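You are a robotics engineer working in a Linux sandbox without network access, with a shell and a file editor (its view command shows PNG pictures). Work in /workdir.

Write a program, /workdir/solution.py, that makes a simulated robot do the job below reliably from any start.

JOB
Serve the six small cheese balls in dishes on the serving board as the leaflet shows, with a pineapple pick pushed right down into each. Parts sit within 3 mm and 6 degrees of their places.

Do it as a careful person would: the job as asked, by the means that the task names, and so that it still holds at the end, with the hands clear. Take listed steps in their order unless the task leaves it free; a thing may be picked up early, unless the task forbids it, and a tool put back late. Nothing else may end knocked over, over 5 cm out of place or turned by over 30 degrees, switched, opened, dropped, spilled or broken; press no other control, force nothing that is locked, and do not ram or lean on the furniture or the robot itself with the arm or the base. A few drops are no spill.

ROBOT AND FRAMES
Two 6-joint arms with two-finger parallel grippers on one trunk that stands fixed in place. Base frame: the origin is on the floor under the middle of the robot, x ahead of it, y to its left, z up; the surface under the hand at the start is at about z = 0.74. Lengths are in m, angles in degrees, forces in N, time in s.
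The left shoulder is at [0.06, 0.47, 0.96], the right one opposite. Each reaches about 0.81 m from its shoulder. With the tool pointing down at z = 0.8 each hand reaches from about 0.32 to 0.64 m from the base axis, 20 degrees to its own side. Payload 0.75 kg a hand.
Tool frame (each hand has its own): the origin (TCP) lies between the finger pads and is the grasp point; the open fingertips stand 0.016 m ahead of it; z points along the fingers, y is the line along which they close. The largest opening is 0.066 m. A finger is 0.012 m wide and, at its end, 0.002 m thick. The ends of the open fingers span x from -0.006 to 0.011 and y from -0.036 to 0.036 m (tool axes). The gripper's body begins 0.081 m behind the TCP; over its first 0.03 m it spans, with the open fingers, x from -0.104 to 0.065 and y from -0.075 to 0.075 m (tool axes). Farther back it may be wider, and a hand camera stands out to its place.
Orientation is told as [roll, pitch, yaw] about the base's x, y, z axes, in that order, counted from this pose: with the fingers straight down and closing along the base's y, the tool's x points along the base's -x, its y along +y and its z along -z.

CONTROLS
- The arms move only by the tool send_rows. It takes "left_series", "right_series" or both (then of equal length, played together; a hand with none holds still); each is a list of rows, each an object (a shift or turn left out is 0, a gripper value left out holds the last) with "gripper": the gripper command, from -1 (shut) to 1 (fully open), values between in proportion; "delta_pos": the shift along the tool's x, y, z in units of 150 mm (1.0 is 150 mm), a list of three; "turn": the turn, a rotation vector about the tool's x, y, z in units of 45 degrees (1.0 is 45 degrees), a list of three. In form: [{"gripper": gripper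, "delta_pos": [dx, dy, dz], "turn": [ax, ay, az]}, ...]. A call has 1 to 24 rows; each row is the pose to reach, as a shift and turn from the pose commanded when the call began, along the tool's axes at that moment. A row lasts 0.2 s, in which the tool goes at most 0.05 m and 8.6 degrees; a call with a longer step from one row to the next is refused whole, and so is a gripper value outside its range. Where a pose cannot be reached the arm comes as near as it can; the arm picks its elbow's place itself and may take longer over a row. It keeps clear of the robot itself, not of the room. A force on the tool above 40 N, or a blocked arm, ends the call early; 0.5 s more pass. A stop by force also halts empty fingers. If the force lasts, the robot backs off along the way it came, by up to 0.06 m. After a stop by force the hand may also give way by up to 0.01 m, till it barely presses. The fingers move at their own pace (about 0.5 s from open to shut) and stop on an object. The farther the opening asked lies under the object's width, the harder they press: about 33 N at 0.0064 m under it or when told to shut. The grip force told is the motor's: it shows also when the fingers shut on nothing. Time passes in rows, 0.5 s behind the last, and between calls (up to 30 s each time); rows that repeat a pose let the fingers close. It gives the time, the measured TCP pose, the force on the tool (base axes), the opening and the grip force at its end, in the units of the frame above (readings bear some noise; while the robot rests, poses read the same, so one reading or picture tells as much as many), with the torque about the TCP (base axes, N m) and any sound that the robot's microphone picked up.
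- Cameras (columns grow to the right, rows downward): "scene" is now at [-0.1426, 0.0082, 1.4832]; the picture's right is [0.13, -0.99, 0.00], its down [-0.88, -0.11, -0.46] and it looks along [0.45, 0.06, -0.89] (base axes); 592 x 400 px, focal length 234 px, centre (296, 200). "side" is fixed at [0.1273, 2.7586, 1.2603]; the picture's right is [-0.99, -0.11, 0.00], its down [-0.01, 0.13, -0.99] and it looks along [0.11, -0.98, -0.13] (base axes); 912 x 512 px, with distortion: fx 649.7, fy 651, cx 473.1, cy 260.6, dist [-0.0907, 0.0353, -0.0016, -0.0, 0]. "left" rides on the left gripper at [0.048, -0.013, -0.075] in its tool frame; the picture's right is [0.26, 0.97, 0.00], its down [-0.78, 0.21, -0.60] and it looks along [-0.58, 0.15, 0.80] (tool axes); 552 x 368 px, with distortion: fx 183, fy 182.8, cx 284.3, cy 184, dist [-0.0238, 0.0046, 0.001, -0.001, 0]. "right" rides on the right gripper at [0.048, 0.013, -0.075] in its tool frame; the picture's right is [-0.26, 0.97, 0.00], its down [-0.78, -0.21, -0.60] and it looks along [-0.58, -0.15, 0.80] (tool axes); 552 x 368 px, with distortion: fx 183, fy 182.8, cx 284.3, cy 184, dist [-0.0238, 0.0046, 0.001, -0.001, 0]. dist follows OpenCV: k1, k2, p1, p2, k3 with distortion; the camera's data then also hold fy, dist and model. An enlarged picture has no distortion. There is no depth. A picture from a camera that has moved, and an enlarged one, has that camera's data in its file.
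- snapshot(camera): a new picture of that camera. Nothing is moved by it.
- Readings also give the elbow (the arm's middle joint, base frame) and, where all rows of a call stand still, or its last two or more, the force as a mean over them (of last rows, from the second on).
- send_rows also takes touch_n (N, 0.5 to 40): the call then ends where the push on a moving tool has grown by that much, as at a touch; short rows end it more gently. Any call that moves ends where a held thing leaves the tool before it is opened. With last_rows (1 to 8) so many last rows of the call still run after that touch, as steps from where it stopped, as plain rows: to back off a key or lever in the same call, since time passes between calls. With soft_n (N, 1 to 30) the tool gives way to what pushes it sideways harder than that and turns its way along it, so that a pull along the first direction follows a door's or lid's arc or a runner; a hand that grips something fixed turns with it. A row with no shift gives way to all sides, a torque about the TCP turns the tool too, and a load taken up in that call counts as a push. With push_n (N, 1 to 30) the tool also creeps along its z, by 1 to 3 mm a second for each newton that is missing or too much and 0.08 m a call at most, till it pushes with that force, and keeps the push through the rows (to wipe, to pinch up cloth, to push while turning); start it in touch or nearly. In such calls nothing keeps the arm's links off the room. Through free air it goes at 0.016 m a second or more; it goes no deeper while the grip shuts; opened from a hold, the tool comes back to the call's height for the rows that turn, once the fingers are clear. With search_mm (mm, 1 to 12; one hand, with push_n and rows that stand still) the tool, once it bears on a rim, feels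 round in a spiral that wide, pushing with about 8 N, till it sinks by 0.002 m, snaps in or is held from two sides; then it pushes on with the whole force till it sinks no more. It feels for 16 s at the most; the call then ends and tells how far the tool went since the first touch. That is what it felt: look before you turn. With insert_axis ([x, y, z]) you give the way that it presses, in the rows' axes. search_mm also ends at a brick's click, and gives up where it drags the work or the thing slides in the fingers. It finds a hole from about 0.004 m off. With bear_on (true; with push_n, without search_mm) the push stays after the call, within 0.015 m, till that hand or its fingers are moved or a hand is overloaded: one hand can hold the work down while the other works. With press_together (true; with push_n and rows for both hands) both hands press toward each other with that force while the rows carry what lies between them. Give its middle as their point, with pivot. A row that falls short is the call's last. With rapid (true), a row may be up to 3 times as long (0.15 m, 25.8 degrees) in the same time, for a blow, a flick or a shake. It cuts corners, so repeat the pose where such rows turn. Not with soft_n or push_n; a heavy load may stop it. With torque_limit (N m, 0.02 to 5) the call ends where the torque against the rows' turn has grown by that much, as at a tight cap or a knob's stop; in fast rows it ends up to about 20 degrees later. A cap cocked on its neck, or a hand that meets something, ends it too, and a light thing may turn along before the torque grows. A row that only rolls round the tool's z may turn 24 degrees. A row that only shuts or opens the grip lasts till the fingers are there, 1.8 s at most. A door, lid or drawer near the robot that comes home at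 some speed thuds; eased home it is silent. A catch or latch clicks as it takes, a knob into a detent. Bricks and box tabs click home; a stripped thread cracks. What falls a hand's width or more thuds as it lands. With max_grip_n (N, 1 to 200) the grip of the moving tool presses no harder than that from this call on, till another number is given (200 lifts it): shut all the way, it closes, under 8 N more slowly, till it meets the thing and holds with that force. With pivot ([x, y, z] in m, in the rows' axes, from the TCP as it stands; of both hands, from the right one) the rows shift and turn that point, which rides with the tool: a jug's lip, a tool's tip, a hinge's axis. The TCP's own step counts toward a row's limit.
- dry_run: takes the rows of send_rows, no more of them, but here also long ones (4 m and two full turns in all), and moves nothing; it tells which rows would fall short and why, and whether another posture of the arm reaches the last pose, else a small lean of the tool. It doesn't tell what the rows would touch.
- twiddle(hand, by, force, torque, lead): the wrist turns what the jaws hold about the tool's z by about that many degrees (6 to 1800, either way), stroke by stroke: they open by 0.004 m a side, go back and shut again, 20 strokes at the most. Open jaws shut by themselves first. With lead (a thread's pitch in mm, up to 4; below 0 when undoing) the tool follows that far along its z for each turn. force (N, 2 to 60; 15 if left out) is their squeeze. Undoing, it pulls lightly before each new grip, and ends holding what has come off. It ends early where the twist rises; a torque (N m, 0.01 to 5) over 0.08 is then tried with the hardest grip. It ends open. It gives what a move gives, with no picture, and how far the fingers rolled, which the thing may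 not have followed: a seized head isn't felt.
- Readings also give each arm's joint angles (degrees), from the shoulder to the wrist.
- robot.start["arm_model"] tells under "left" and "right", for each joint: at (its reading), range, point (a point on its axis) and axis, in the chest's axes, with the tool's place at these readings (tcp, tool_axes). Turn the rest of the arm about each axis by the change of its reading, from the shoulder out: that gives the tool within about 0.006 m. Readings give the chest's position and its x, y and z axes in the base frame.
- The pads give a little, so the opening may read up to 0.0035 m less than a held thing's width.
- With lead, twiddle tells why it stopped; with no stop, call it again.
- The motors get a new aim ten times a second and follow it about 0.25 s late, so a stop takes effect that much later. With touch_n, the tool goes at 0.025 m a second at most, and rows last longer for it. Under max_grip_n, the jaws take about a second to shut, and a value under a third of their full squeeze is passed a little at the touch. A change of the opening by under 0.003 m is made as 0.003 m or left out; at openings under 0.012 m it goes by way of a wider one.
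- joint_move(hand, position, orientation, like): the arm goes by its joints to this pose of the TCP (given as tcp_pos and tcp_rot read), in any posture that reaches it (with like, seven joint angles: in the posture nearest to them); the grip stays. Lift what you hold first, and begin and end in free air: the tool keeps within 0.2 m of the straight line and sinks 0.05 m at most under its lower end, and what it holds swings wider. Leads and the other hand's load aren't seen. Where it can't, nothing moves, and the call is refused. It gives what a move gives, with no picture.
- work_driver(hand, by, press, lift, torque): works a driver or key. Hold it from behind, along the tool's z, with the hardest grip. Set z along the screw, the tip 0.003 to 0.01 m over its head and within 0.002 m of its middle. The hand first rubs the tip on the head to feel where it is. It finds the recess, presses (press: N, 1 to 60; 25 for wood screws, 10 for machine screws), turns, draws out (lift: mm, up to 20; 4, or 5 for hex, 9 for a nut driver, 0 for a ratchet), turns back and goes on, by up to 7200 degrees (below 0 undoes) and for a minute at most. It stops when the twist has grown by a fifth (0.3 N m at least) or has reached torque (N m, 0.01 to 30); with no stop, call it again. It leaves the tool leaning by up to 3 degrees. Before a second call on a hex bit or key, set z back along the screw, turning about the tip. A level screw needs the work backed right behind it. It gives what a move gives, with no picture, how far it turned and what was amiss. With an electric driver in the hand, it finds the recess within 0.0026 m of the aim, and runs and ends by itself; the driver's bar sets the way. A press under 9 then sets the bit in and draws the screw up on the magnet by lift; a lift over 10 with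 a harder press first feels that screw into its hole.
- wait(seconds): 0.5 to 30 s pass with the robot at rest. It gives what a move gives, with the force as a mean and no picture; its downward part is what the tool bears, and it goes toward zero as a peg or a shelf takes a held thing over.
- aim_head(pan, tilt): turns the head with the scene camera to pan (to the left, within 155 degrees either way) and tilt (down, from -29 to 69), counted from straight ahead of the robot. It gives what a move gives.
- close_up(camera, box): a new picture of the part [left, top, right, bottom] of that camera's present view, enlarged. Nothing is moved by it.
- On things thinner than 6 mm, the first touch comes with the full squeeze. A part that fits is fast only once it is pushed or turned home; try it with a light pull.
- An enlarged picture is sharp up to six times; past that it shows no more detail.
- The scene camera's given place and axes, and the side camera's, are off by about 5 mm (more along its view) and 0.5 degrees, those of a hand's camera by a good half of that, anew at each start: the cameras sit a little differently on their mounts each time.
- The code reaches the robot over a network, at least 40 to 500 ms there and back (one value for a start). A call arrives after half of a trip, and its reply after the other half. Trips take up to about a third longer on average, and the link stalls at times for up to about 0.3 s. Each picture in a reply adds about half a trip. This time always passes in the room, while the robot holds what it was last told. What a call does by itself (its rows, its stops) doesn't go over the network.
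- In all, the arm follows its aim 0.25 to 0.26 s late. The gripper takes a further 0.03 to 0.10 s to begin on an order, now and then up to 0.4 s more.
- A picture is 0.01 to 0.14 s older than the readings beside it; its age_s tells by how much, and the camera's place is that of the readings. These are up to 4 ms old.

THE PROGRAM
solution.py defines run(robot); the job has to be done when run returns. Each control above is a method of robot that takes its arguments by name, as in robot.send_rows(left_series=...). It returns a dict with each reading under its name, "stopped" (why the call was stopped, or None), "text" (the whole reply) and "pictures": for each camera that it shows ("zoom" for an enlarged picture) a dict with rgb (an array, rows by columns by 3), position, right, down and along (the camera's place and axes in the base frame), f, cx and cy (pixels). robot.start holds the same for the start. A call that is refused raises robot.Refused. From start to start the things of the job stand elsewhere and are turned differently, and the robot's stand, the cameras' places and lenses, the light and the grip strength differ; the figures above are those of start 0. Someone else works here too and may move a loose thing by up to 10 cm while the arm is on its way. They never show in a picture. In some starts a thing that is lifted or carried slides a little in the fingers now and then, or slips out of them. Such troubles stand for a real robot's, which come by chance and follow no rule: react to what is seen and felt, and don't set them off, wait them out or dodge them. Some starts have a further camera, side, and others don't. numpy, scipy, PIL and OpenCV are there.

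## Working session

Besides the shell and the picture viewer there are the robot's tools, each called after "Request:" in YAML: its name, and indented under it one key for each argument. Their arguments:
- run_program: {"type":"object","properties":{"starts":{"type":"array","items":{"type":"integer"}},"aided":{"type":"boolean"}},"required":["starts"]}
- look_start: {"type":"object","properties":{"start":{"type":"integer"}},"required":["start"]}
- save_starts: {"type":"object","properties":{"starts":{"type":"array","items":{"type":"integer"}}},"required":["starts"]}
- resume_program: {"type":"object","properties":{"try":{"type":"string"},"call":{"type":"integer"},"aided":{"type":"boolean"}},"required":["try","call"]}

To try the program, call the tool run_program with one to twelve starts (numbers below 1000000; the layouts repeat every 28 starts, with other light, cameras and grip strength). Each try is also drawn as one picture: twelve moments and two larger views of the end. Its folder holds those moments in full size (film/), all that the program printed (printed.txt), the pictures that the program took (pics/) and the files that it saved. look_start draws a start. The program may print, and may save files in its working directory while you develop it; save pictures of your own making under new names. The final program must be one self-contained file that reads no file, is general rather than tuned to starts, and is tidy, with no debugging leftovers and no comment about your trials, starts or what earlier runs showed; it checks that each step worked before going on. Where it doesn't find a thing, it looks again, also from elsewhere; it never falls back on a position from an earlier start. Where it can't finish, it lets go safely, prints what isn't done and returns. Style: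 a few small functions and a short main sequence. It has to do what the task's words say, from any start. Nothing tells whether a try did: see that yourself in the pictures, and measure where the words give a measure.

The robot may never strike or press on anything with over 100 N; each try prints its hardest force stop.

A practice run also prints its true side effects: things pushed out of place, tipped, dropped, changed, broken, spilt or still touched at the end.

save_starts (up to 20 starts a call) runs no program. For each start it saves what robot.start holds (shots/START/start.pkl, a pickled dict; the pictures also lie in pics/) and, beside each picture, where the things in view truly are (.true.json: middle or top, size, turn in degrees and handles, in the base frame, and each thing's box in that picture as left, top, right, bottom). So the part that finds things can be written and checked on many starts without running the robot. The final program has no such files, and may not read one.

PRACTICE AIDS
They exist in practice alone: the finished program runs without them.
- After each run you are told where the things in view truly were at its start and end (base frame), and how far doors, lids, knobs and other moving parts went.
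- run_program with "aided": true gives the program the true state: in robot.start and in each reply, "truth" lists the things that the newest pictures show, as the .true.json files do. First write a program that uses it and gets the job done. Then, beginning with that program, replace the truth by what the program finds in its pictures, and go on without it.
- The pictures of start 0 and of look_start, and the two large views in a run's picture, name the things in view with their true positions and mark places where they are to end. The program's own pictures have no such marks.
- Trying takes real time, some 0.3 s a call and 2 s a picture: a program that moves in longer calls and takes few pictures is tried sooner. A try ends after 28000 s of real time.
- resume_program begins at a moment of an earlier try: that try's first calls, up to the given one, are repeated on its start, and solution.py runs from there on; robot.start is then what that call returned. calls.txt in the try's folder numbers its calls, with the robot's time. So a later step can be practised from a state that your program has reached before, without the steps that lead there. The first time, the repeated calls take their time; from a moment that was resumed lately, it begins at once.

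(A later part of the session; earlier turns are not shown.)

View /workdir/pics/m.png

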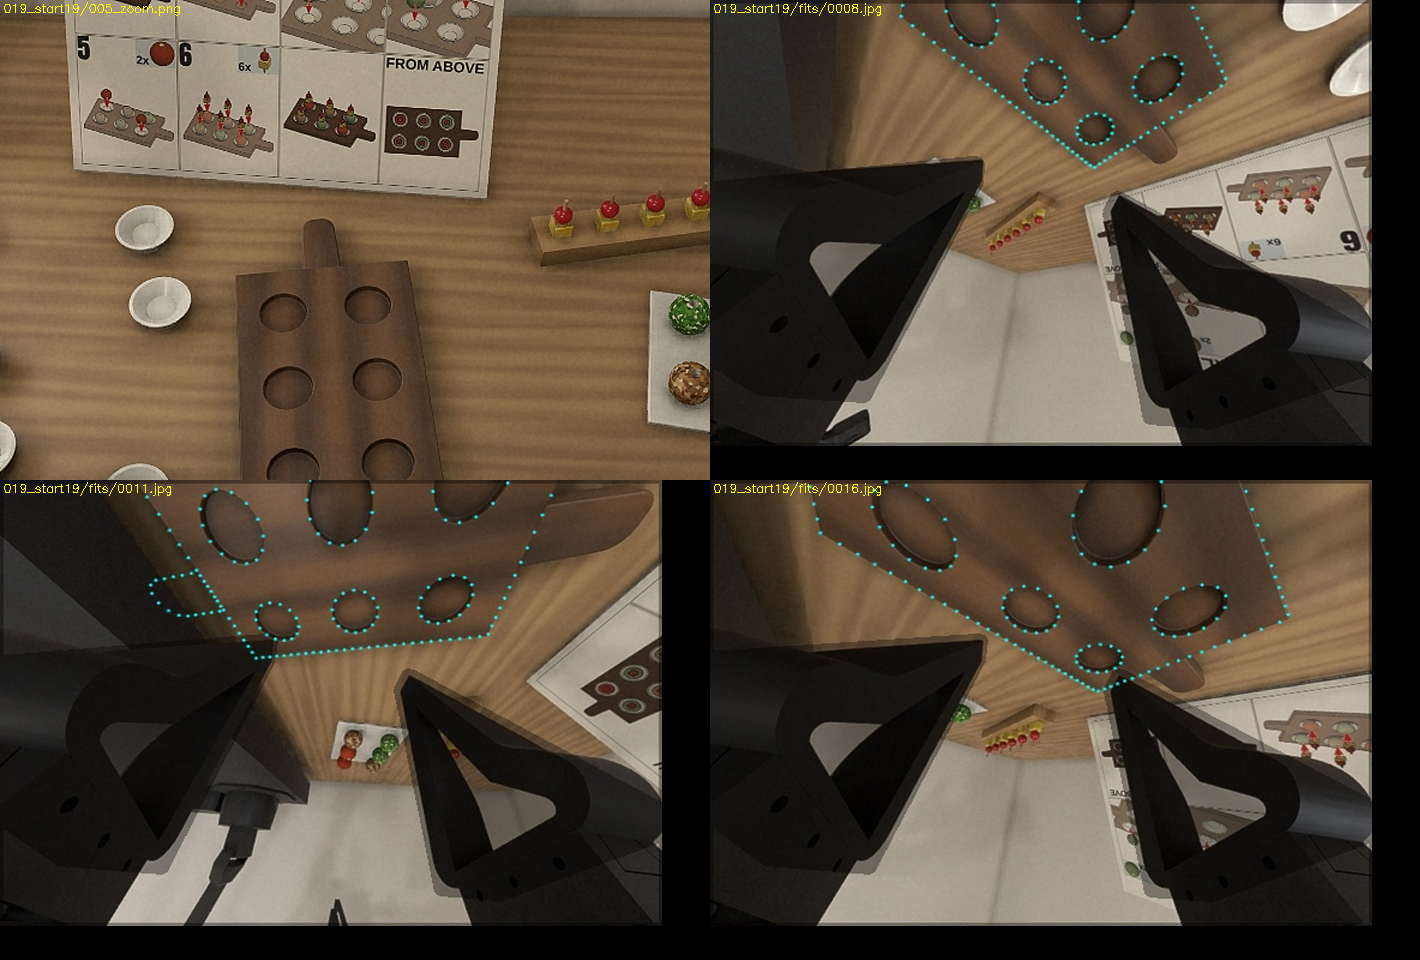

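```bash
cd /workdir; wc -l dev/main.py; sed -n 1,420p dev/main.py
```

```text
1023 dev/main.py
"""Serves six cheese balls in dishes on the board and pushes a pineapple pick into each.

Everything is found by fitting known outlines to the edges in a picture. The head camera tells roughly where
things are; the hand cameras, calibrated on the board, measure each part, its seat and the result from close by.
Lengths are in metres and angles in radians; a hand's place is the point between the ends of its fingers.
"""
import copy
from collections import Counter, namedtuple
from contextlib import suppress

import cv2
import numpy as np
from scipy.optimize import least_squares
from scipy.spatial.transform import Rotation
from scipy.stats import qmc

X, Y, Z = LEVEL = np.eye(3)
DEGREE = np.pi / 180
norm = np.linalg.norm


class Trouble(Exception):
    """A step did not work; it is tried again after a fresh look."""


# ---------------------------------------------------------------- geometry

def turn(vector):
    return Rotation.from_rotvec(vector).as_matrix()


def turn_of(matrix):
    return Rotation.from_matrix(matrix).as_rotvec()


def euler(order, *angles):
    return Rotation.from_euler(order, np.stack(np.broadcast_arrays(*angles), -1)).as_matrix()


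def heading(axes):
    return np.arctan2(axes[1, 0], axes[0, 0])


def uprighting(axes):
    """The rotation vector that stands these axes upright."""
    return np.cross(axes[:, 2], Z)


def twist(axes, others):
    """The smallest turn about the vertical that makes these axes square with the others."""
    return (heading(others) - heading(axes) + np.pi / 4) % (np.pi / 2) - np.pi / 4


def lattice(*values):
    return np.stack(np.meshgrid(*values, indexing="ij"), -1).reshape(-1, len(values)).astype(float)


def ring(radius, centre):
    angle = np.linspace(0, 2 * np.pi, 72, endpoint=False)
    return centre + radius * np.c_[np.cos(angle), np.sin(angle), 0 * angle]


def sphere(radius, count=900):
    height, angle = np.linspace(-1, 1, count), 2.39996 * np.arange(count)
    wide = np.sqrt(1 - height**2)
    return radius * np.c_[wide * np.cos(angle), wide * np.sin(angle), height]


# ---------------------------------------------------------------- the things

# A convex cloud of points; the colour direction in which its inside exceeds its surround; the height from which
# its outline counts; whether the first piece of its shape hides it.
Piece = namedtuple("Piece", "cloud tint above behind", defaults=[(0, 0, 0), -1.0, False])
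Fit = namedtuple("Fit", "place axes quality", defaults=[1.0])

TABLE, BOARD_TOP = 0.740, 0.758
SEATS = lattice([-0.078, 0, 0.078], [-0.038, 0.038], [0])
RECESS = Piece(ring(0.0213, 0))
SLAB = Piece(np.r_[lattice(np.linspace(-0.125, 0.125, 26), [-0.08, 0.08], [0]),
                   lattice([-0.125, 0.125], np.linspace(-0.08, 0.08, 17), [0])])
HANDLE = Piece(np.r_[lattice([0.125], [-0.0175, 0.0175], [0]), ring(0.0175, 0.1675 * X)])
LEAFLET = Piece(lattice([0], [-0.21, 0.21], [0, 0.305]) @ turn(20 * DEGREE * Y).T, (0, 0, 1))
RIM = Piece(np.r_[ring(0.0278, 0), ring(0.0278, -0.0012 * Z)], (0, 0, 1))
COAT, HOLE = Piece(sphere(0.0185), above=-0.01), Piece(ring(0.0043, 0.018 * Z), (0, 0, 1))
CHERRY = Piece(sphere(0.0088) * [1, 1, 0.94] + 0.0167 * Z, (0.3, -1, 0))
CUBE = Piece((lattice([-0.0079, 0.0079], [-0.0079, 0.0079], [-0.0063, 0.0063])[:, None]
              + sphere(0.0011, 40)).reshape(-1, 3), (0, 1, -1), behind=True)

# Heights are those of a part's middle (of a dish: its rim). rise: how far that lies over the one below it. foot and
# top: its extent below and above that. bite: how far the fingers reach past it. floor: how low they may go at a seat.
# entry: a height over the seat at which the part is still free. travel: the fingertips' height on the way.
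Kind = namedtuple("Kind", "layer shape width opening squeeze bite loose seated rise foot top floor entry travel")
DISH = Kind(0, [RIM], width=0.055, opening=0.066, squeeze=8, bite=0.009, loose=0.758, seated=0.769, rise=0.011,
            foot=0.018, top=0.0, floor=0.7595, entry=0.012, travel=0.805)
BALL = Kind(1, [COAT, HOLE], width=0.037, opening=0.043, squeeze=4, bite=0.005, loose=0.760, seated=0.773, rise=0.004,
            foot=0.014, top=0.018, floor=0.7685, entry=0.008, travel=0.825)
PICK = Kind(2, [CHERRY, CUBE], width=0.018, opening=0.030, squeeze=15, bite=0.003, loose=0.7675, seated=0.7975,
            rise=0.0245, foot=0.023, top=0.038, floor=0.788, entry=0.022, travel=0.875)
LAYERS = [DISH, BALL, PICK]
STEPS = [("dish", DISH, range(6)), ("pecan ball", BALL, (0, 3)), ("chive ball", BALL, (2, 5)),
         ("paprika ball", BALL, (1, 4)), ("pick", PICK, range(6))]
Part = namedtuple("Part", "name kind place axes quality", defaults=[1.0])


def board_shape(dished=()):
    seats = [Piece(RIM.cloud + seat + (DISH.seated - BOARD_TOP) * Z, RIM.tint) if k in dished
             else Piece(RECESS.cloud + seat) for k, seat in enumerate(SEATS)]
    return [SLAB, HANDLE] + seats


def body(kind, place, axes=LEVEL):
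    """Points round all of a part."""
    return place + np.vstack([piece.cloud for piece in kind.shape] + [ring(kind.width / 4, -0.7 * kind.foot * Z)]) @ axes.T


def home_of(kind, stack):
    """Where a part belongs on a measured stack: between the middles of the recess and the dish."""
    return np.r_[np.mean([fit.place[:2] for fit in stack[:2]], axis=0), stack[-1].place[2] + kind.rise]


def fingers(width, length):
    ends = np.array([[-0.00485, 0, 0], [0.00485, 0, 0], [0.00485, 0.0026, 0], [-0.00485, 0.0026, 0]])
    slopes = np.array([[-0.343, 0.09, -1], [0.157, 0.09, -1], [0.225, 0.358, -1], [-0.343, 0.358, -1]])
    cloud = np.r_[ends, ends + length * slopes] + width / 2 * Y
    return [Piece(cloud * [1, side, 1], (-1, 0, 0), -0.026) for side in (1, -1)]


# ---------------------------------------------------------------- seeing

SCATTER = 2 * qmc.Halton(8, scramble=False).random(12000) - 1
FAINT = 0.02


class View:
    """An undistorted picture with its camera, and a mask of where nothing stands in the way."""

    def __init__(self, picture):
        self.rgb = picture["rgb"].astype(np.float32)
        self.eye = np.array(picture["position"])
        self.axes = np.array([picture[key] for key in ("right", "down", "along")]).T
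        self.f, self.centre = picture["f"], np.array([picture["cx"], picture["cy"]]) - 0.5
        self.clear = np.zeros(self.rgb.shape[:2], np.float32)
        self.clear[3:-3, 3:-3] = 1
        self.slopes = {}

    def depth(self, points):
        return (points - self.eye) @ self.axes[:, 2]

    def pixels(self, points):
        local = (points - self.eye) @ self.axes
        return self.centre + self.f * local[..., :2] / np.maximum(local[..., 2:], 0.001)

    def at_height(self, point, height):
        """The point at that height which shows where this one does."""
        return self.eye + (point - self.eye) * (height - self.eye[2]) / (point[2] - self.eye[2])

    def box(self, points):
        """The part of the picture, in its own proportions, that holds these points."""
        pixels, size = self.pixels(points), np.array(self.rgb.shape[1::-1])
        half = size / 2 * np.clip((np.ptp(pixels, axis=0) / size).max(), 0.2, 1)
        middle = np.clip((pixels.min(0) + pixels.max(0)) / 2, half, size - half)
        return np.r_[middle - half, middle + half].tolist()

    def hull(self, points):
        points = points[self.depth(points) > 0.005]
        if len(points) < 3:
            return points
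        return points[cv2.convexHull(self.pixels(points).astype(np.float32), returnPoints=False)[:, 0]]

    def without(self, clouds, margin=0.002, solid=True):
        """The same view with these bodies, or just their outlines, masked out."""
        view = copy.copy(self)
        view.clear = self.clear.copy()
        for corners in map(self.hull, clouds):
            if len(corners) > 2:
                polygon = self.pixels(corners).astype(np.int32)
                if solid:
                    cv2.fillConvexPoly(view.clear, polygon, 0)
                cv2.polylines(view.clear, [polygon], True, 0, int(2 * margin * self.f / self.depth(corners).max()) + 1)
        return view

    def trace(self, shape, place, axes, count):
        """About count points along the shape's outlines, with their tangents and tints."""
        loops = [(self.hull(place + piece.cloud @ axes.T), piece) for piece in shape]
        loops = [(np.r_[loop, loop[:1]], piece) for loop, piece in loops if len(loop) > 2]
        runs = [np.r_[0, norm(np.diff(loop, axis=0), axis=1).cumsum()] for loop, _ in loops]
        if not runs:
            raise Trouble("the camera looks elsewhere")
        spacing, rows = sum(run[-1] for run in runs) / count, []
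        for (loop, piece), run in zip(loops, runs):
            marks = np.linspace(0, run[-1], 2 * max(int(run[-1] / spacing), 8) + 1)
            points = np.array([np.interp(marks, run, values) for values in loop.T]).T
            middles, tangents = points[1::2], 0.05 * np.diff(points[::2], axis=0)
            row = np.c_[middles, tangents, np.tile(piece.tint, (len(middles), 1))]
            shown = (middles - place) @ axes[:, 2] > piece.above
            if piece.behind:
                front = self.pixels(loops[0][0]).astype(np.float32)
                shown &= [cv2.pointPolygonTest(front, pixel, False) < 0 for pixel in self.pixels(middles).tolist()]
            rows.append(row[shown])
        return np.split(np.vstack(rows), 3, axis=1)

    def normals(self, points, tangents):
        pixels = self.pixels(points)
        ahead = self.pixels(points + tangents) - pixels
        return pixels, ahead[..., ::-1] * [1, -1] / (norm(ahead, axis=-1, keepdims=True) + 1e-9)

    def contrast(self, pixels, normals, tints, blur):
        """The squared colour slope across an outline (none if it runs against the tint) and along it."""
        if blur not in self.slopes:
            soft = cv2.GaussianBlur(self.rgb, (0, 0), blur)
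            scale = blur / 8 / (cv2.GaussianBlur(self.rgb.mean(2), (0, 0), 3 * blur + 3) + 15)[..., None]
            self.slopes[blur] = [cv2.Sobel(soft, cv2.CV_32F, *order) * scale for order in ((1, 0), (0, 1))]
        right, down = (sample(slope, pixels) for slope in self.slopes[blur])
        nx, ny = np.split(normals.astype(np.float32), 2, axis=-1)
        across, along = right * nx + down * ny, right * ny - down * nx
        return (across**2).sum(-1) * ((across * tints).sum(-1) <= 0), (along**2).sum(-1)

    def support(self, points, tangents, tints, blur):
        """How well the picture's edges follow an outline: about 1 if fully, about 0 by chance."""
        pixels, normals = self.normals(points, tangents)
        across, along = self.contrast(pixels, normals, tints, blur)
        seen = sample(self.clear, pixels)
        votes = seen * (across - along) / (across + along + FAINT**2)
        return votes.sum(-1) / (0.8 * seen.sum(-1) + 0.2 * seen.shape[-1])


def sample(image, pixels):
    at = pixels.astype(np.float32).reshape(-1, pixels.shape[-2], 2)
    return cv2.remap(image, at, None, cv2.INTER_LINEAR).reshape(pixels.shape[:-1] + image.shape[2:])


def leeway(*shifts, turns=()):
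    """The ways in which a pose may be off, each as far as it can: rows of a shift and a rotation vector."""
    return np.array([np.r_[shift, 0, 0, 0] for shift in shifts] + [np.r_[0, 0, 0, vector] for vector in turns])


def sway(view, points, middle, spread):
    """How far each way of the spread moves the points in the picture."""
    moved = points + 1e-3 * (spread[:, None, :3] + np.cross(spread[:, None, 3:], points - middle))
    return 1e3 * (view.pixels(moved) - view.pixels(points))


def search(view, shape, guess, spread, grain, count):
    """Moves scattered round the guess, about a grain apart, with their scores: the best first."""
    points, tangents, tints = view.trace(shape, guess.place, guess.axes, count)
    scale = view.f / max(norm(guess.place - view.eye), view.depth(guess.place))
    extents = np.median(norm(sway(view, points, guess.place, spread), axis=-1), axis=1) / (grain * scale)
    tries = int(np.prod(np.maximum(2 * extents, 1))) + 30
    moves = np.r_[np.zeros((1, 6)), SCATTER[:tries, np.argsort(np.argsort(-extents))] @ spread]
    places, turns = guess.place + moves[:, :3], turn(moves[:, 3:])
    back = turns.transpose(0, 2, 1)
    scores = view.support((points - guess.place) @ back + places[:, None], tangents @ back, tints,
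                          max(round(1.2 * grain * scale) / 2, 1.0))
    order = np.argsort(-scores)
    return moves[order], scores[order], max(1.5 * grain * scale, 3)


def refine(view, shape, guess, spread, move, reach):
    """Draws the moved outline onto the nearest edges, in ever narrower windows."""
    weights = np.linalg.lstsq(spread.T, move, rcond=None)[0]
    for window in np.geomspace(reach, 1.5, 6):
        place = guess.place + move[:3]
        points, tangents, tints = view.trace(shape, place, turn(move[3:]) @ guess.axes, 100 + 30 * len(shape))
        pixels, normals = view.normals(points, tangents)
        offsets = np.linspace(-2 * window, 2 * window, 25)
        across, along = view.contrast(pixels[:, None] + offsets[:, None] * normals[:, None], normals[:, None],
                                      tints[:, None], 1.0)
        edge = np.maximum(across - along, 0)
        peak = (edge * np.exp(-(offsets / window)**2)).argmax(1)
        near = edge * np.exp(-0.5 * (offsets - offsets[peak, None])**2)
        misses = near @ offsets / (near.sum(1) + 1e-12)
        trust = sample(view.clear, pixels) * near.max(1) / (near.max(1) + FAINT**2)
        slopes = (sway(view, points, place, spread) * normals).sum(-1)
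        change = np.zeros(len(spread))
        for _ in range(4):
            weighted = slopes * trust / (1 + (2.5 * (misses - change @ slopes) / window)**2)**2
            change = np.linalg.solve(weighted @ slopes.T + 16 * np.eye(len(spread)), weighted @ misses - 16 * weights)
        weights = weights + change
        move = weights @ spread
    place, axes = guess.place + move[:3], turn(move[3:]) @ guess.axes
    return Fit(place, axes, view.support(*view.trace(shape, place, axes, 200), 1.0))


def locate(view, shape, guess, spread, grain=0.0007, keep=4):
    moves, _, reach = search(view, shape, guess, spread, grain, 80)
    return max((refine(view, shape, guess, spread, move, reach) for move in moves[:keep]), key=lambda fit: fit.quality)


def spot(view, piece, height, least):
    """All places on the table where the piece shows at that height, the clearest first."""
    fits, spread, grain = [], leeway(0.021 * X, 0.021 * Y), 0.002 if piece is not CHERRY else 0.0015
    cells = lattice(np.arange(0.16, 0.9, 0.036), np.arange(-0.62, 0.66, 0.036), [height])
    for place in cells[(sample(view.clear, view.pixels(cells)) > 0) & (view.depth(cells) > 0.05)]:
        moves, scores, reach = search(view, [piece], Fit(place, LEVEL), spread, grain, 24)
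        if scores[0] > 0.7 * least:
            fits.append(refine(view, [piece], Fit(place, LEVEL), spread, moves[0], reach))
    return distinct([fit for fit in fits if fit.quality > least], 0.9 * np.ptp(piece.cloud[:, 0]))


def distinct(fits, apart):
    kept = []
    for fit in sorted(fits, key=lambda fit: -fit.quality):
        if all(norm(fit.place - other.place) > apart for other in kept):
            kept.append(fit)
    return kept


def colours(view, centre, radius):
    """The logarithms of the colours that a round body shows."""
    disc = np.vstack([ring(share * radius, 0) for share in (0.25, 0.45, 0.65)]) @ view.axes.T
    return np.log(sample(view.rgb, view.pixels(centre + disc)) + 5)


def name_of(view, kind, place):
    """What the colours at a place say it is; None if it is no part of that kind."""
    logs = colours(view, place + 0.017 * Z * (kind is PICK), kind.width / 2)
    red, green, blue = np.median(logs, axis=0)
    if kind is DISH:
        return "dish" if red - blue < 0.5 and green > 4 else None
    if kind is PICK:
        return "pick" if red - green > 0.7 else None
    if red - green < -0.05 and green - blue > 0.3:
        return "chive ball"
    if red - green > 0.75:
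        return "paprika ball"
    return "pecan ball" if red - blue > 0.35 and logs[:, 1].std() > 0.15 else None


def find_board(view, dished):
    """Tries the board round the clearest recesses and dishes, at every heading."""
    seeds = spot(view, RECESS, BOARD_TOP, 0.6)[:5]
    if dished:
        seeds += [Fit(fit.place * [1, 1, 0] + BOARD_TOP * Z, LEVEL) for fit in spot(view, RIM, DISH.seated, 0.4)[:8]]
    shape, best = board_shape(dished), Fit(None, None, 0.0)
    for seed in seeds:
        for seat in SEATS:
            shifted = [piece._replace(cloud=piece.cloud - seat) for piece in shape]
            fit = locate(view, shifted, seed, leeway(0.002 * X, 0.002 * Y, turns=[np.pi * Z]), 0.002, 1)
            if fit.quality > best.quality:
                best = Fit(fit.place - fit.axes @ seat, fit.axes, fit.quality)
    return best


# ---------------------------------------------------------------- the arms

SHOULDERS = {"left": np.array([0.06, 0.47, 0.96]), "right": np.array([0.06, -0.47, 0.96])}
UPPER, FORE, HAND, TIP = np.hypot(0.3, 0.06), 0.3, 0.2, np.array([0.002, 0, 0.017])
DOWN, WRIST_TO_TOOL = np.diag([-1.0, 1, -1]), np.array([[0, 0, 1.0], [0, 1, 0], [-1, 0, 0]])
# How far each joint stays off its aim under a unit load, when it has turned backward and forward.
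LAGS = DEGREE * np.array([[0.18, 1.72, 0.85, 0.18, 0.24, 0.12], [-0.17, 0.38, 0.04, -0.08, -0.12, -0.2]])
GIVE = DEGREE * np.array([0.25, 0.33, 0.3, 0.6, 0.6, 0.6])  # how far each joint yields to one newton metre
ERROR_SIZES = np.r_[DEGREE * np.array([1, 1, 1, 3, 3, 3, 0.5, 0.5, 0.5]), 0.015, 0.015, 0.005]


def attitude(yaw, lean):
    """The hand's axes with the fingers leaning out of the vertical toward yaw."""
    return euler("ZY", yaw, -lean) @ DOWN


def forward(q):
    """The TCP, from the shoulder, and the hand's axes at these joint angles."""
    upper, fore = euler("ZY", q[0], q[1]), euler("ZY", q[0], q[1] + q[2])
    axes = fore @ euler("XYX", *q[3:]) @ WRIST_TO_TOOL
    return UPPER * upper[:, 0] + FORE * fore[:, 0] + HAND * axes[:, 2], axes


def burden(q):
    """The load on each joint."""
    fore = np.cos(q[1] + q[2])
    return np.array([1, np.cos(q[1]) + 0.55 * fore, 0.25 + fore, 1, 1, 1])


def arm_angles(place, point):
    """Swing, lift and elbow that bring a point, given in the forearm's frame, to a place."""
    (x, y, z), (ahead, aside, up) = place.T, point.T
    out, length = np.sqrt(np.maximum(x**2 + y**2 - aside**2, 1e-6)), np.hypot(ahead, up)
    bend = np.arccos(np.clip((out**2 + z**2 - UPPER**2 - length**2) / (2 * UPPER * length), -1, 1))
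    lift = -np.arctan2(z, out) - np.arctan2(length * np.sin(bend), UPPER + length * np.cos(bend))
    return np.stack([np.arctan2(y, x) - np.arctan2(aside, out), lift, bend + np.arctan2(up, ahead)], -1)


def inverse(place, axes):
    q = arm_angles(place - HAND * axes[..., 2], FORE * X)
    wrist = np.swapaxes(euler("ZY", q[..., 0], q[..., 1] + q[..., 2]), -1, -2) @ axes @ WRIST_TO_TOOL.T
    return np.concatenate([q, Rotation.from_matrix(wrist).as_euler("XYX")], -1)


class Arm:
    """One arm, moved by where its fingertips truly are, with its joints' sag and friction made up for."""

    def __init__(self, robot, side):
        self.robot, self.side, self.shoulder = robot, side, SHOULDERS[side]
        self.errors = np.zeros(12)  # joint offsets, turn of the camera, shift against the head camera
        self.lags, self.aim, self.parked, self.snapped = LAGS.copy(), None, False, False
        self.load = self.lean = self.source = None  # the held part in the hand's frame, its upright lean, its origin
        self.note(robot.start)
        self.lens = View(robot.start["pictures"][side])
        place, axes = forward(self.q)
        self.mount = axes.T @ (self.lens.eye - self.shoulder - place), axes.T @ self.lens.axes
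        self.eye = self.mount[0] - TIP

    def pose(self, q, errors):
        place, axes = forward(q + errors[:6])
        return self.shoulder + errors[9:] + place + axes @ TIP, axes

    def camera(self, q, errors):
        place, axes = self.pose(q, errors)
        axes = axes @ turn(errors[6:9])
        return place + axes @ self.eye, axes @ self.mount[1]

    def joints(self, place, axes):
        return inverse(place - axes @ TIP - self.shoulder - self.errors[9:], axes) - self.errors[:6]

    def settle(self, tcp, axes):
        self.q = inverse(tcp - self.shoulder, axes)
        self.place, self.axes = self.pose(self.q, self.errors)

    def note(self, reply):
        self.width = reply[self.side + "_grip_width"]
        self.settle(np.array(reply[self.side + "_tcp_pos"]),
```

```bash
cd /workdir; sed -n 420,760p dev/main.py
```

```text
        self.settle(np.array(reply[self.side + "_tcp_pos"]),
                    euler("xyz", *np.radians(reply[self.side + "_tcp_rot"])) @ DOWN)

    def look(self, points=None, mask=True):
        """A picture, enlarged to these points, with the fingers masked out."""
        self.lens.eye, self.lens.axes = self.camera(self.q, self.errors)
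        box = [0, 0, *self.lens.rgb.shape[1::-1]] if points is None else self.lens.box(points)
        view = View(self.robot.close_up(camera=self.side, box=box)["pictures"]["zoom"])
        axes = view.axes @ self.mount[1].T
        self.settle(view.eye - axes @ self.mount[0], axes)
        view.eye, view.axes = self.camera(self.q, self.errors)
        return view.without([self.place + piece.cloud @ self.axes.T for piece in fingers(self.width, 0.075) if mask])

    def send(self, aims, width=None, **options):
        place, axes = self.aim
        rows = [{"delta_pos": (axes.T @ (p - place) / 0.15).tolist(),
                 "turn": (turn_of(axes.T @ a) / (45 * DEGREE)).tolist()} for p, a in aims]
        if width:
            rows[0]["gripper"] = min(width / 0.033 - 1, 1)
        reply = self.robot.send_rows(**{self.side + "_series": rows}, **options)
        self.note(reply)
        self.aim, self.snapped = aims[-1], self.snapped or "snap" in (reply.get("heard") or "")
        if self.load and ("left the tool" in (reply["stopped"] or "") or self.width < self.load.kind.width - 0.005):
            self.load, reply["stopped"] = None, reply["stopped"] or "the part has slipped out"
        if reply["stopped"]:
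            self.aim = forward(self.q - self.lags.mean(0) * burden(self.q))
            raise Trouble(reply["stopped"])

    def grip(self, width, **options):
        self.send([self.aim], width, **options)

    def let_go(self, width):
        self.load = None
        self.grip(width)
        self.rise(self.place[2] + 0.045)

    def path(self, place, axes, count):
        """Joint angles along the straight line to a pose; the wrist's joints turn evenly, so it never locks."""
        t = np.linspace(0, 1, count + 1)[:, None]
        share, offsets = t * t * (3 - 2 * t), self.errors[:6]
        wrist = (self.q + offsets + share * (self.joints(place, axes) - self.q))[:, 3:]
        tips = FORE * X + euler("XYX", *wrist.T) @ WRIST_TO_TOOL @ (HAND * Z + TIP)
        places = self.place + share * (place - self.place) - self.shoulder - self.errors[9:]
        return np.c_[arm_angles(places, tips), wrist] - offsets

    def step(self, place, axes, pace=0.025, free=True):
        """One move. In free air, what it misses by teaches the joints' lags."""
        attitudes = Rotation.from_matrix([forward(q)[1] for q in self.path(place, axes, 20)])
        spin = 20 * (attitudes[:-1].inv() * attitudes[1:]).magnitude().max()
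        path = self.path(place, axes, int(max(1.5 * norm(place - self.place) / pace, spin / 0.09)) + 1)
        rates = np.diff(path, axis=0)
        moving = np.abs(rates).sum(0) > DEGREE * np.array([0.025, 0.03, 0.04, 0.1, 0.1, 0.1])
        lags = np.where(moving, np.where(rates > 0, self.lags[1], self.lags[0]), self.lags.mean(0))
        rows = [*zip(path, np.r_[lags[:1], lags]), *[(path[-1], lags[-1])] * 2, (path[-1], self.lags.mean(0))]
        aims = [forward(q - lag * burden(q)) for q, lag in rows]
        self.parked = False
        for first in range(0, len(aims), 24):
            self.send(aims[first:first + 24])
        miss = free * np.clip(self.q - path[-1], -0.4 * DEGREE, 0.4 * DEGREE)
        for joint in np.flatnonzero(moving):
            way = int(rates[-1, joint] > 0)
            self.lags[[way, 1 - way], joint] += np.array([0.3, 0.1]) * miss[joint]

    def press(self, place, axes, force):
        """Bears straight down at a pose with that force; aiming lower would also push sideways."""
        q = self.joints(place, axes)
        sinks = np.array([place[2] - self.pose(q + 1e-4 * unit, self.errors)[0][2] for unit in np.eye(6)]) / 1e-4
        lags = np.where(sinks > 0, self.lags[1], self.lags[0])
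        lags = np.where(np.abs(sinks) > 0.03, lags, self.lags.mean(0)) * burden(q)
        self.send([forward(q - lags + GIVE * sinks * force * share) for share in (0.6, 0.7, 0.8, 0.9, 1, 1)])

    def go(self, place, axes, within=0.003, tries=4, **options):
        """Moves until the readings are within that distance of the place, or twice that in height."""
        for _ in range(tries):
            aligned = norm(turn_of(self.axes.T @ axes)) < DEGREE
            if aligned and norm((place - self.place) * [1, 1, 0.5]) < within:
                return
            self.step(place, self.axes if aligned else axes, **options)
        if norm(place - self.place) > 2 * within + 0.004:
            raise Trouble("the hand does not get there")

    def rise(self, height):
        if self.place[2] < height - 0.005:
            self.step(self.place + (height - self.place[2]) * Z, self.axes, pace=0.015)

    def travel(self, place, axes, height):
        """Up to the height, across, and down to the place."""
        if norm((place - self.place)[:2]) > 0.03:
            self.rise(height)
            self.step(np.r_[place[:2], max(height, place[2])], axes)
        self.go(place, axes, within=0.004)

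    def park(self):
        if self.parked:
            return
        place = self.shoulder + [0.24, 0, 0.09]
        if self.aim is not None:
            self.rise(0.88)
            self.step(place, attitude(0, 0))
        self.note(self.robot.joint_move(hand=self.side, position=place.tolist(), orientation=[0, 0, 0],
                                        like=[0, -20, 0, 115, 0, 80, 0]))
        self.aim, self.parked = (place - self.shoulder, attitude(0, 0)), True

    def find_fingertips(self):
        """Learns where the camera sits against the fingers."""
        shape = fingers(self.width, 0.03)
        view = self.look(self.place + lattice([-0.015, 0.015], [-0.055, 0.055], [-0.02, 0.01]) @ self.axes.T, mask=False)
        fit = locate(view, shape, Fit(self.place, self.axes), leeway(*0.011 * LEVEL), 0.0012)
        if fit.quality > 0.6:
            self.eye = self.eye - self.axes.T @ (fit.place - self.place)
        return fit.quality > 0.6

    def learn(self, sightings, board):
        """Solves for the arm's errors from the board's poses in the camera's frame."""
        def misfit(scaled):
            rows = [scaled]
            for q, place, axes in sightings:
                eye, frame = self.camera(q, scaled * ERROR_SIZES)
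                rows += [(eye + frame @ place - board.place) / 0.0007,
                         turn_of(frame @ axes @ board.axes.T) / (0.25 * DEGREE)]
            return np.concatenate(rows)
        result = least_squares(misfit, self.errors / ERROR_SIZES, loss="soft_l1", f_scale=2)
        self.errors = result.x * ERROR_SIZES
        self.place, self.axes = self.pose(self.q, self.errors)
        return np.abs(result.fun[12:]).reshape(-1, 6).max(1)


# ---------------------------------------------------------------- choosing postures

LEANS = DEGREE * np.arange(-20, 51, 5)
LOWEST = DEGREE * np.array([-110, -170, 17, -135, 12, -160])
HIGHEST = DEGREE * np.array([110, -10, 158, 135, 115, 160])
EASY = DEGREE * np.array([10, 5, 28, 60, 15, 40])
GRIPPER = np.r_[lattice([-0.106, 0.063], np.linspace(-0.075, 0.075, 9), [-0.098, -0.128]),
                lattice([-0.035, 0.035], [-0.035, 0.035], [-0.217]), lattice([0], [-0.04, 0.04], [0])]
ROBOT_FRONT, ROBOT_TOP = 0.17, 0.89
HOPELESS = 100
MOST_MOVES, MOST_TROUBLES = 60, 7  # in all; in a row


def barrier(margin, easy):
    """A cost that is nil while the margin is easy and hopeless once it is gone."""
    return 3 * np.clip(1 - margin / easy, 0, None)**2 + HOPELESS * (margin < 0)


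class Job:
    def __init__(self, robot):
        self.robot, self.arms = robot, [Arm(robot, side) for side in SHOULDERS]
        self.board = self.leaflet = self.lens = None
        self.layers = [0] * len(SEATS)  # how many parts are checked and done on each seat
        self.parts = []  # the other parts as last seen, the surest first
        self.checks, self.absences, self.snapped = Counter(), Counter(), set()
        self.mistaken, self.troubles = [], 0
        self.chance = np.random.default_rng(0)

    def seat(self, index, kind):
        return (self.board.place + self.board.axes @ SEATS[index]) * [1, 1, 0] + kind.seated * Z

    def seat_under(self, place):
        return next((k for k in range(len(SEATS)) if norm((self.seat(k, DISH) - place)[:2]) < 0.012), None)

    def standing(self):
        """The kind and place of every part that is known to stand somewhere."""
        done = [(kind, self.seat(k, kind)) for k, count in enumerate(self.layers) for kind in LAYERS[:count]]
        return done + [(part.kind, part.place) for part in self.parts]

    def strain(self, arm, places, axes):
        """How awkward these hand poses are for the joints, and how near they bring the gripper to anything."""
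        q = arm.joints(places, axes)
        cost = barrier(np.minimum(q - LOWEST, HIGHEST - q), EASY).sum(1)
        points = places[:, None] + GRIPPER @ axes.transpose(0, 2, 1)
        front = np.maximum(points[..., 0] - arm.errors[9] - ROBOT_FRONT, points[..., 2] - ROBOT_TOP)
        ahead, aside, up = np.moveaxis((points - self.leaflet.place) @ self.leaflet.axes, -1, 0)
        leaflet = np.maximum(0.36 * up - ahead, np.abs(aside) - 0.21)
        cost += barrier(front.min(1), 0.015) + barrier(leaflet.min(1) + 0.01, 0.045)
        gaps = points[:, :-2, 2] - BOARD_TOP
        for kind, place in self.standing():
            near = norm(points[:, :-2, :2] - place[:2], axis=-1) < kind.width / 2 + 0.02
            gaps = np.where(near, np.minimum(gaps, points[:, :-2, 2] - place[2] - kind.top), gaps)
        return cost + barrier(gaps.min(1) - 0.004, 0.02)

    def postures(self, arm, kind, place, axes, leans=LEANS):
        """For each lean, the cost and the yaw of the best way to hold a part at this place."""
        outward = np.arctan2(*(place - arm.shoulder)[1::-1])
        yaws = DEGREE * np.arange(-90, 91, 10)
        if kind is PICK:
            yaws = (heading(axes) - outward) % (np.pi / 2) + np.array([-np.pi, -np.pi / 2, 0, np.pi / 2])
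        lean, yaw = lattice(leans, yaws).T
        attitudes = attitude(outward + yaw, lean)
        tips = place + kind.bite * attitudes[..., 2]
        high = arm.joints(tips * [1, 1, 0] + kind.travel * Z, attitudes)
        cost = self.strain(arm, tips, attitudes) + barrier(np.minimum(high - LOWEST, HIGHEST - high), EASY / 2).sum(1)
        cost += 0.5 * yaw**2 + ((lean - 22 * DEGREE) / (12 * DEGREE if kind is PICK else 20 * DEGREE))**2
        cost = (cost + self.chance.random(len(cost)) * min(self.troubles, 3)).reshape(len(leans), -1)
        return cost.min(1), outward + yaws[cost.argmin(1)]

    def holder(self):
        return next((arm for arm in self.arms if arm.load), None)

    def choose(self, name, kind, waiting):
        """The next move as arm, part, lean, seat and goal: the hardest seat first, by way of another if need be."""
        holder, taken = self.holder(), {self.seat_under(part.place) for part in self.parts}
        free = [k for k, count in enumerate(self.layers) if count == kind.layer and k not in taken]
        staying = self.snapped | {k for k, layer in self.checks if layer == kind.layer}
        puts = {(arm, k): self.postures(arm, kind, self.seat(k, kind), self.board.axes)[0]
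                for arm in self.arms for k in set(free) | set(waiting)}
        if holder:
            takes = [(holder, holder.load, None, np.where(LEANS == holder.lean, 0, HOPELESS))]
        else:
            takes = [(arm, part, self.seat_under(part.place), self.postures(arm, kind, part.place, part.axes)[0])
                     for arm in self.arms for part in [part for part in self.parts if part.name == name][:len(waiting)]]

        def direct(seat):
            moves = [((cost + puts[arm, seat]).min(), arm, part, LEANS[(cost + puts[arm, seat]).argmin()], seat)
                     for arm, part, origin, cost in takes
                     if origin == seat or seat in free and origin not in staying]
            return min(moves, key=lambda move: move[0], default=(HOPELESS,))

        def best(seat):
            onward = {via: min((puts[arm, via] + puts[arm, seat]).min() for arm in self.arms)
                      for via in free if via != seat and seat in free}
            moves = [(direct(via)[0] + cost + 2,) + direct(via)[1:] for via, cost in onward.items()]
            return min([direct(seat)] + moves, key=lambda move: move[0]) + (seat,)

        moves = [move for move in map(best, waiting) if move[0] < HOPELESS]
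        if not moves:
            raise Trouble(f"no {name} is found that a hand can bring to its seat")
        return max(moves, key=lambda move: move[0])[1:]

    # ------------------------------------------------------------ finding things

    def park(self, but=None):
        for arm in self.arms:
            if arm is not but:
                arm.park()

    def head_view(self, y):
        box = self.lens.box(np.array([[0.24, y, TABLE], [0.86, y, TABLE]]))
        return View(self.robot.close_up(camera="scene", box=box)["pictures"]["zoom"])

    def hand_views(self):
        """Pictures from high up, of what the robot's own front hides from its head."""
        for x, y, lean in ((0.3, 0.3, -25), (0.33, 0.08, -10), (0.5, 0.25, 5)):
            for arm in self.arms:
                self.park(but=arm)
                place = np.array([x, y * np.sign(arm.shoulder[1]), 0.97])
                arm.travel(place, attitude(np.arctan2(*(place - arm.shoulder)[1::-1]) / 2, lean * DEGREE), 0.97)
                yield arm.look()

    def dished(self):
        return [k for k, count in enumerate(self.layers) if count]

    def find_board(self):
        self.park()
        for y in (0.03, 0.2, -0.15):
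            view = self.head_view(y)
            fit = find_board(view, self.dished())
            if fit.quality > 0.4:
                self.board = fit
                return
        raise Trouble("the board is not found")

    def parts_in(self, view, kind):
        """The parts of a kind that show in a view and are not done yet."""
        parts = []
        for fit in spot(view, kind.shape[0], kind.loose, 0.58 if kind is BALL else 0.42):
            ahead, aside, _ = (fit.place - self.leaflet.place) @ self.leaflet.axes
            name, raised = name_of(view, kind, fit.place), view.at_height(fit.place, kind.seated)
            seat = self.seat_under(raised)
            if not name or ahead > 0 and abs(aside) < 0.22 + 0.2 * ahead:
                continue
            if seat is not None and self.layers[seat] != kind.layer:
                continue
            if seat is not None:
                fit = Fit(self.seat(seat, kind), self.board.axes, fit.quality)
            elif kind is PICK:
                fit = locate(view, PICK.shape, fit, leeway(0.001 * X, 0.001 * Y, turns=[45 * DEGREE * Z]), 0.0005)
            elif np.all(np.abs((raised - self.board.place) @ self.board.axes) < [0.13, 0.085, 1]):
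                fit = fit._replace(place=raised)
            quality = fit.quality - 0.25 * sum(norm(fit.place - place) < 0.01 for place in self.mistaken)
            if quality > 0.35:
                parts.append(Part(name, kind, fit.place, fit.axes, quality))
        return parts

    def knows(self, name):
        return self.holder() or any(part.name == name for part in self.parts)

    def survey(self, name, kind):
        """Finds the board and the parts afresh; if none shows, looks with the hands as well."""
        def add(view):
            for part in self.parts_in(view, kind):
                if all(norm((part.place - other.place)[:2]) > 0.028 for other in self.parts):
                    self.parts.append(part)
            self.parts.sort(key=lambda part: -part.quality)
            return self.knows(name)

        self.parts = []
        self.find_board()
        if not [add(self.head_view(y)) for y in (0.33, -0.28)][-1] and not any(map(add, self.hand_views())):
            self.mistaken = []
            raise Trouble(f"no {name} is found")

    # ------------------------------------------------------------ calibration

    def sight_board(self, arm, yaw, lean, height):
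        """Looks at the board from one attitude; gives the joint angles and the board's pose before the camera."""
        toward = (self.board.place - arm.shoulder) * [1, 1, 0]
        axes = attitude(np.arctan2(toward[1], toward[0]) + yaw, lean)
        places = self.board.place + height * Z - np.linspace(0, 0.4, 21)[:, None] * toward
        costs = self.strain(arm, places, np.tile(axes, (len(places), 1, 1))) + np.linspace(0, 6, 21)
        if costs.min() > HOPELESS:
            return None
        arm.travel(places[costs.argmin()], axes, BOARD_TOP + 0.11)
        view = arm.look()
        lever = self.board.place - view.eye
        swings = [np.r_[np.cross(vector, lever), vector] for vector in 7 * DEGREE * LEVEL]
        fit = locate(view, board_shape(), self.board, np.r_[swings, leeway(*0.012 * LEVEL)], 0.003)
        if fit.quality > 0.35:
            return arm.q, view.axes.T @ (fit.place - view.eye), view.axes.T @ fit.axes

    def calibrate(self, arm):
        self.park(but=arm)
        sightings, fingertips_found = [], False
        for yaw, lean, height in ((0, 25, 0.16), (-50, 20, 0.11), (50, 20, 0.11), (0, 30, 0.07), (-25, 5, 0.08),
                                  (70, 30, 0.08), (-70, 30, 0.08), (25, 10, 0.12), (0, 15, 0.14)):
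            sighting = self.sight_board(arm, yaw * DEGREE, lean * DEGREE, height)
            fingertips_found = fingertips_found or arm.find_fingertips()
            if sighting:
                sightings.append(sighting)
                if (arm.learn(sightings, self.board) < 4).sum() >= 6 and fingertips_found:
                    return
        raise Trouble("the pictures of the board do not agree")

    def prepare(self):
        self.park()
        self.robot.aim_head(pan=0, tilt=50)
        self.lens = View(self.robot.close_up(camera="scene", box=[0, 0, 592, 400])["pictures"]["zoom"])
        self.leaflet = locate(self.lens, [LEAFLET], Fit(np.array([0.67, 0.02, TABLE]), LEVEL),
                              leeway(0.15 * X, 0.1 * Y, turns=[12 * DEGREE * Z]), 0.008)
        for _ in range(5):
            try:
```

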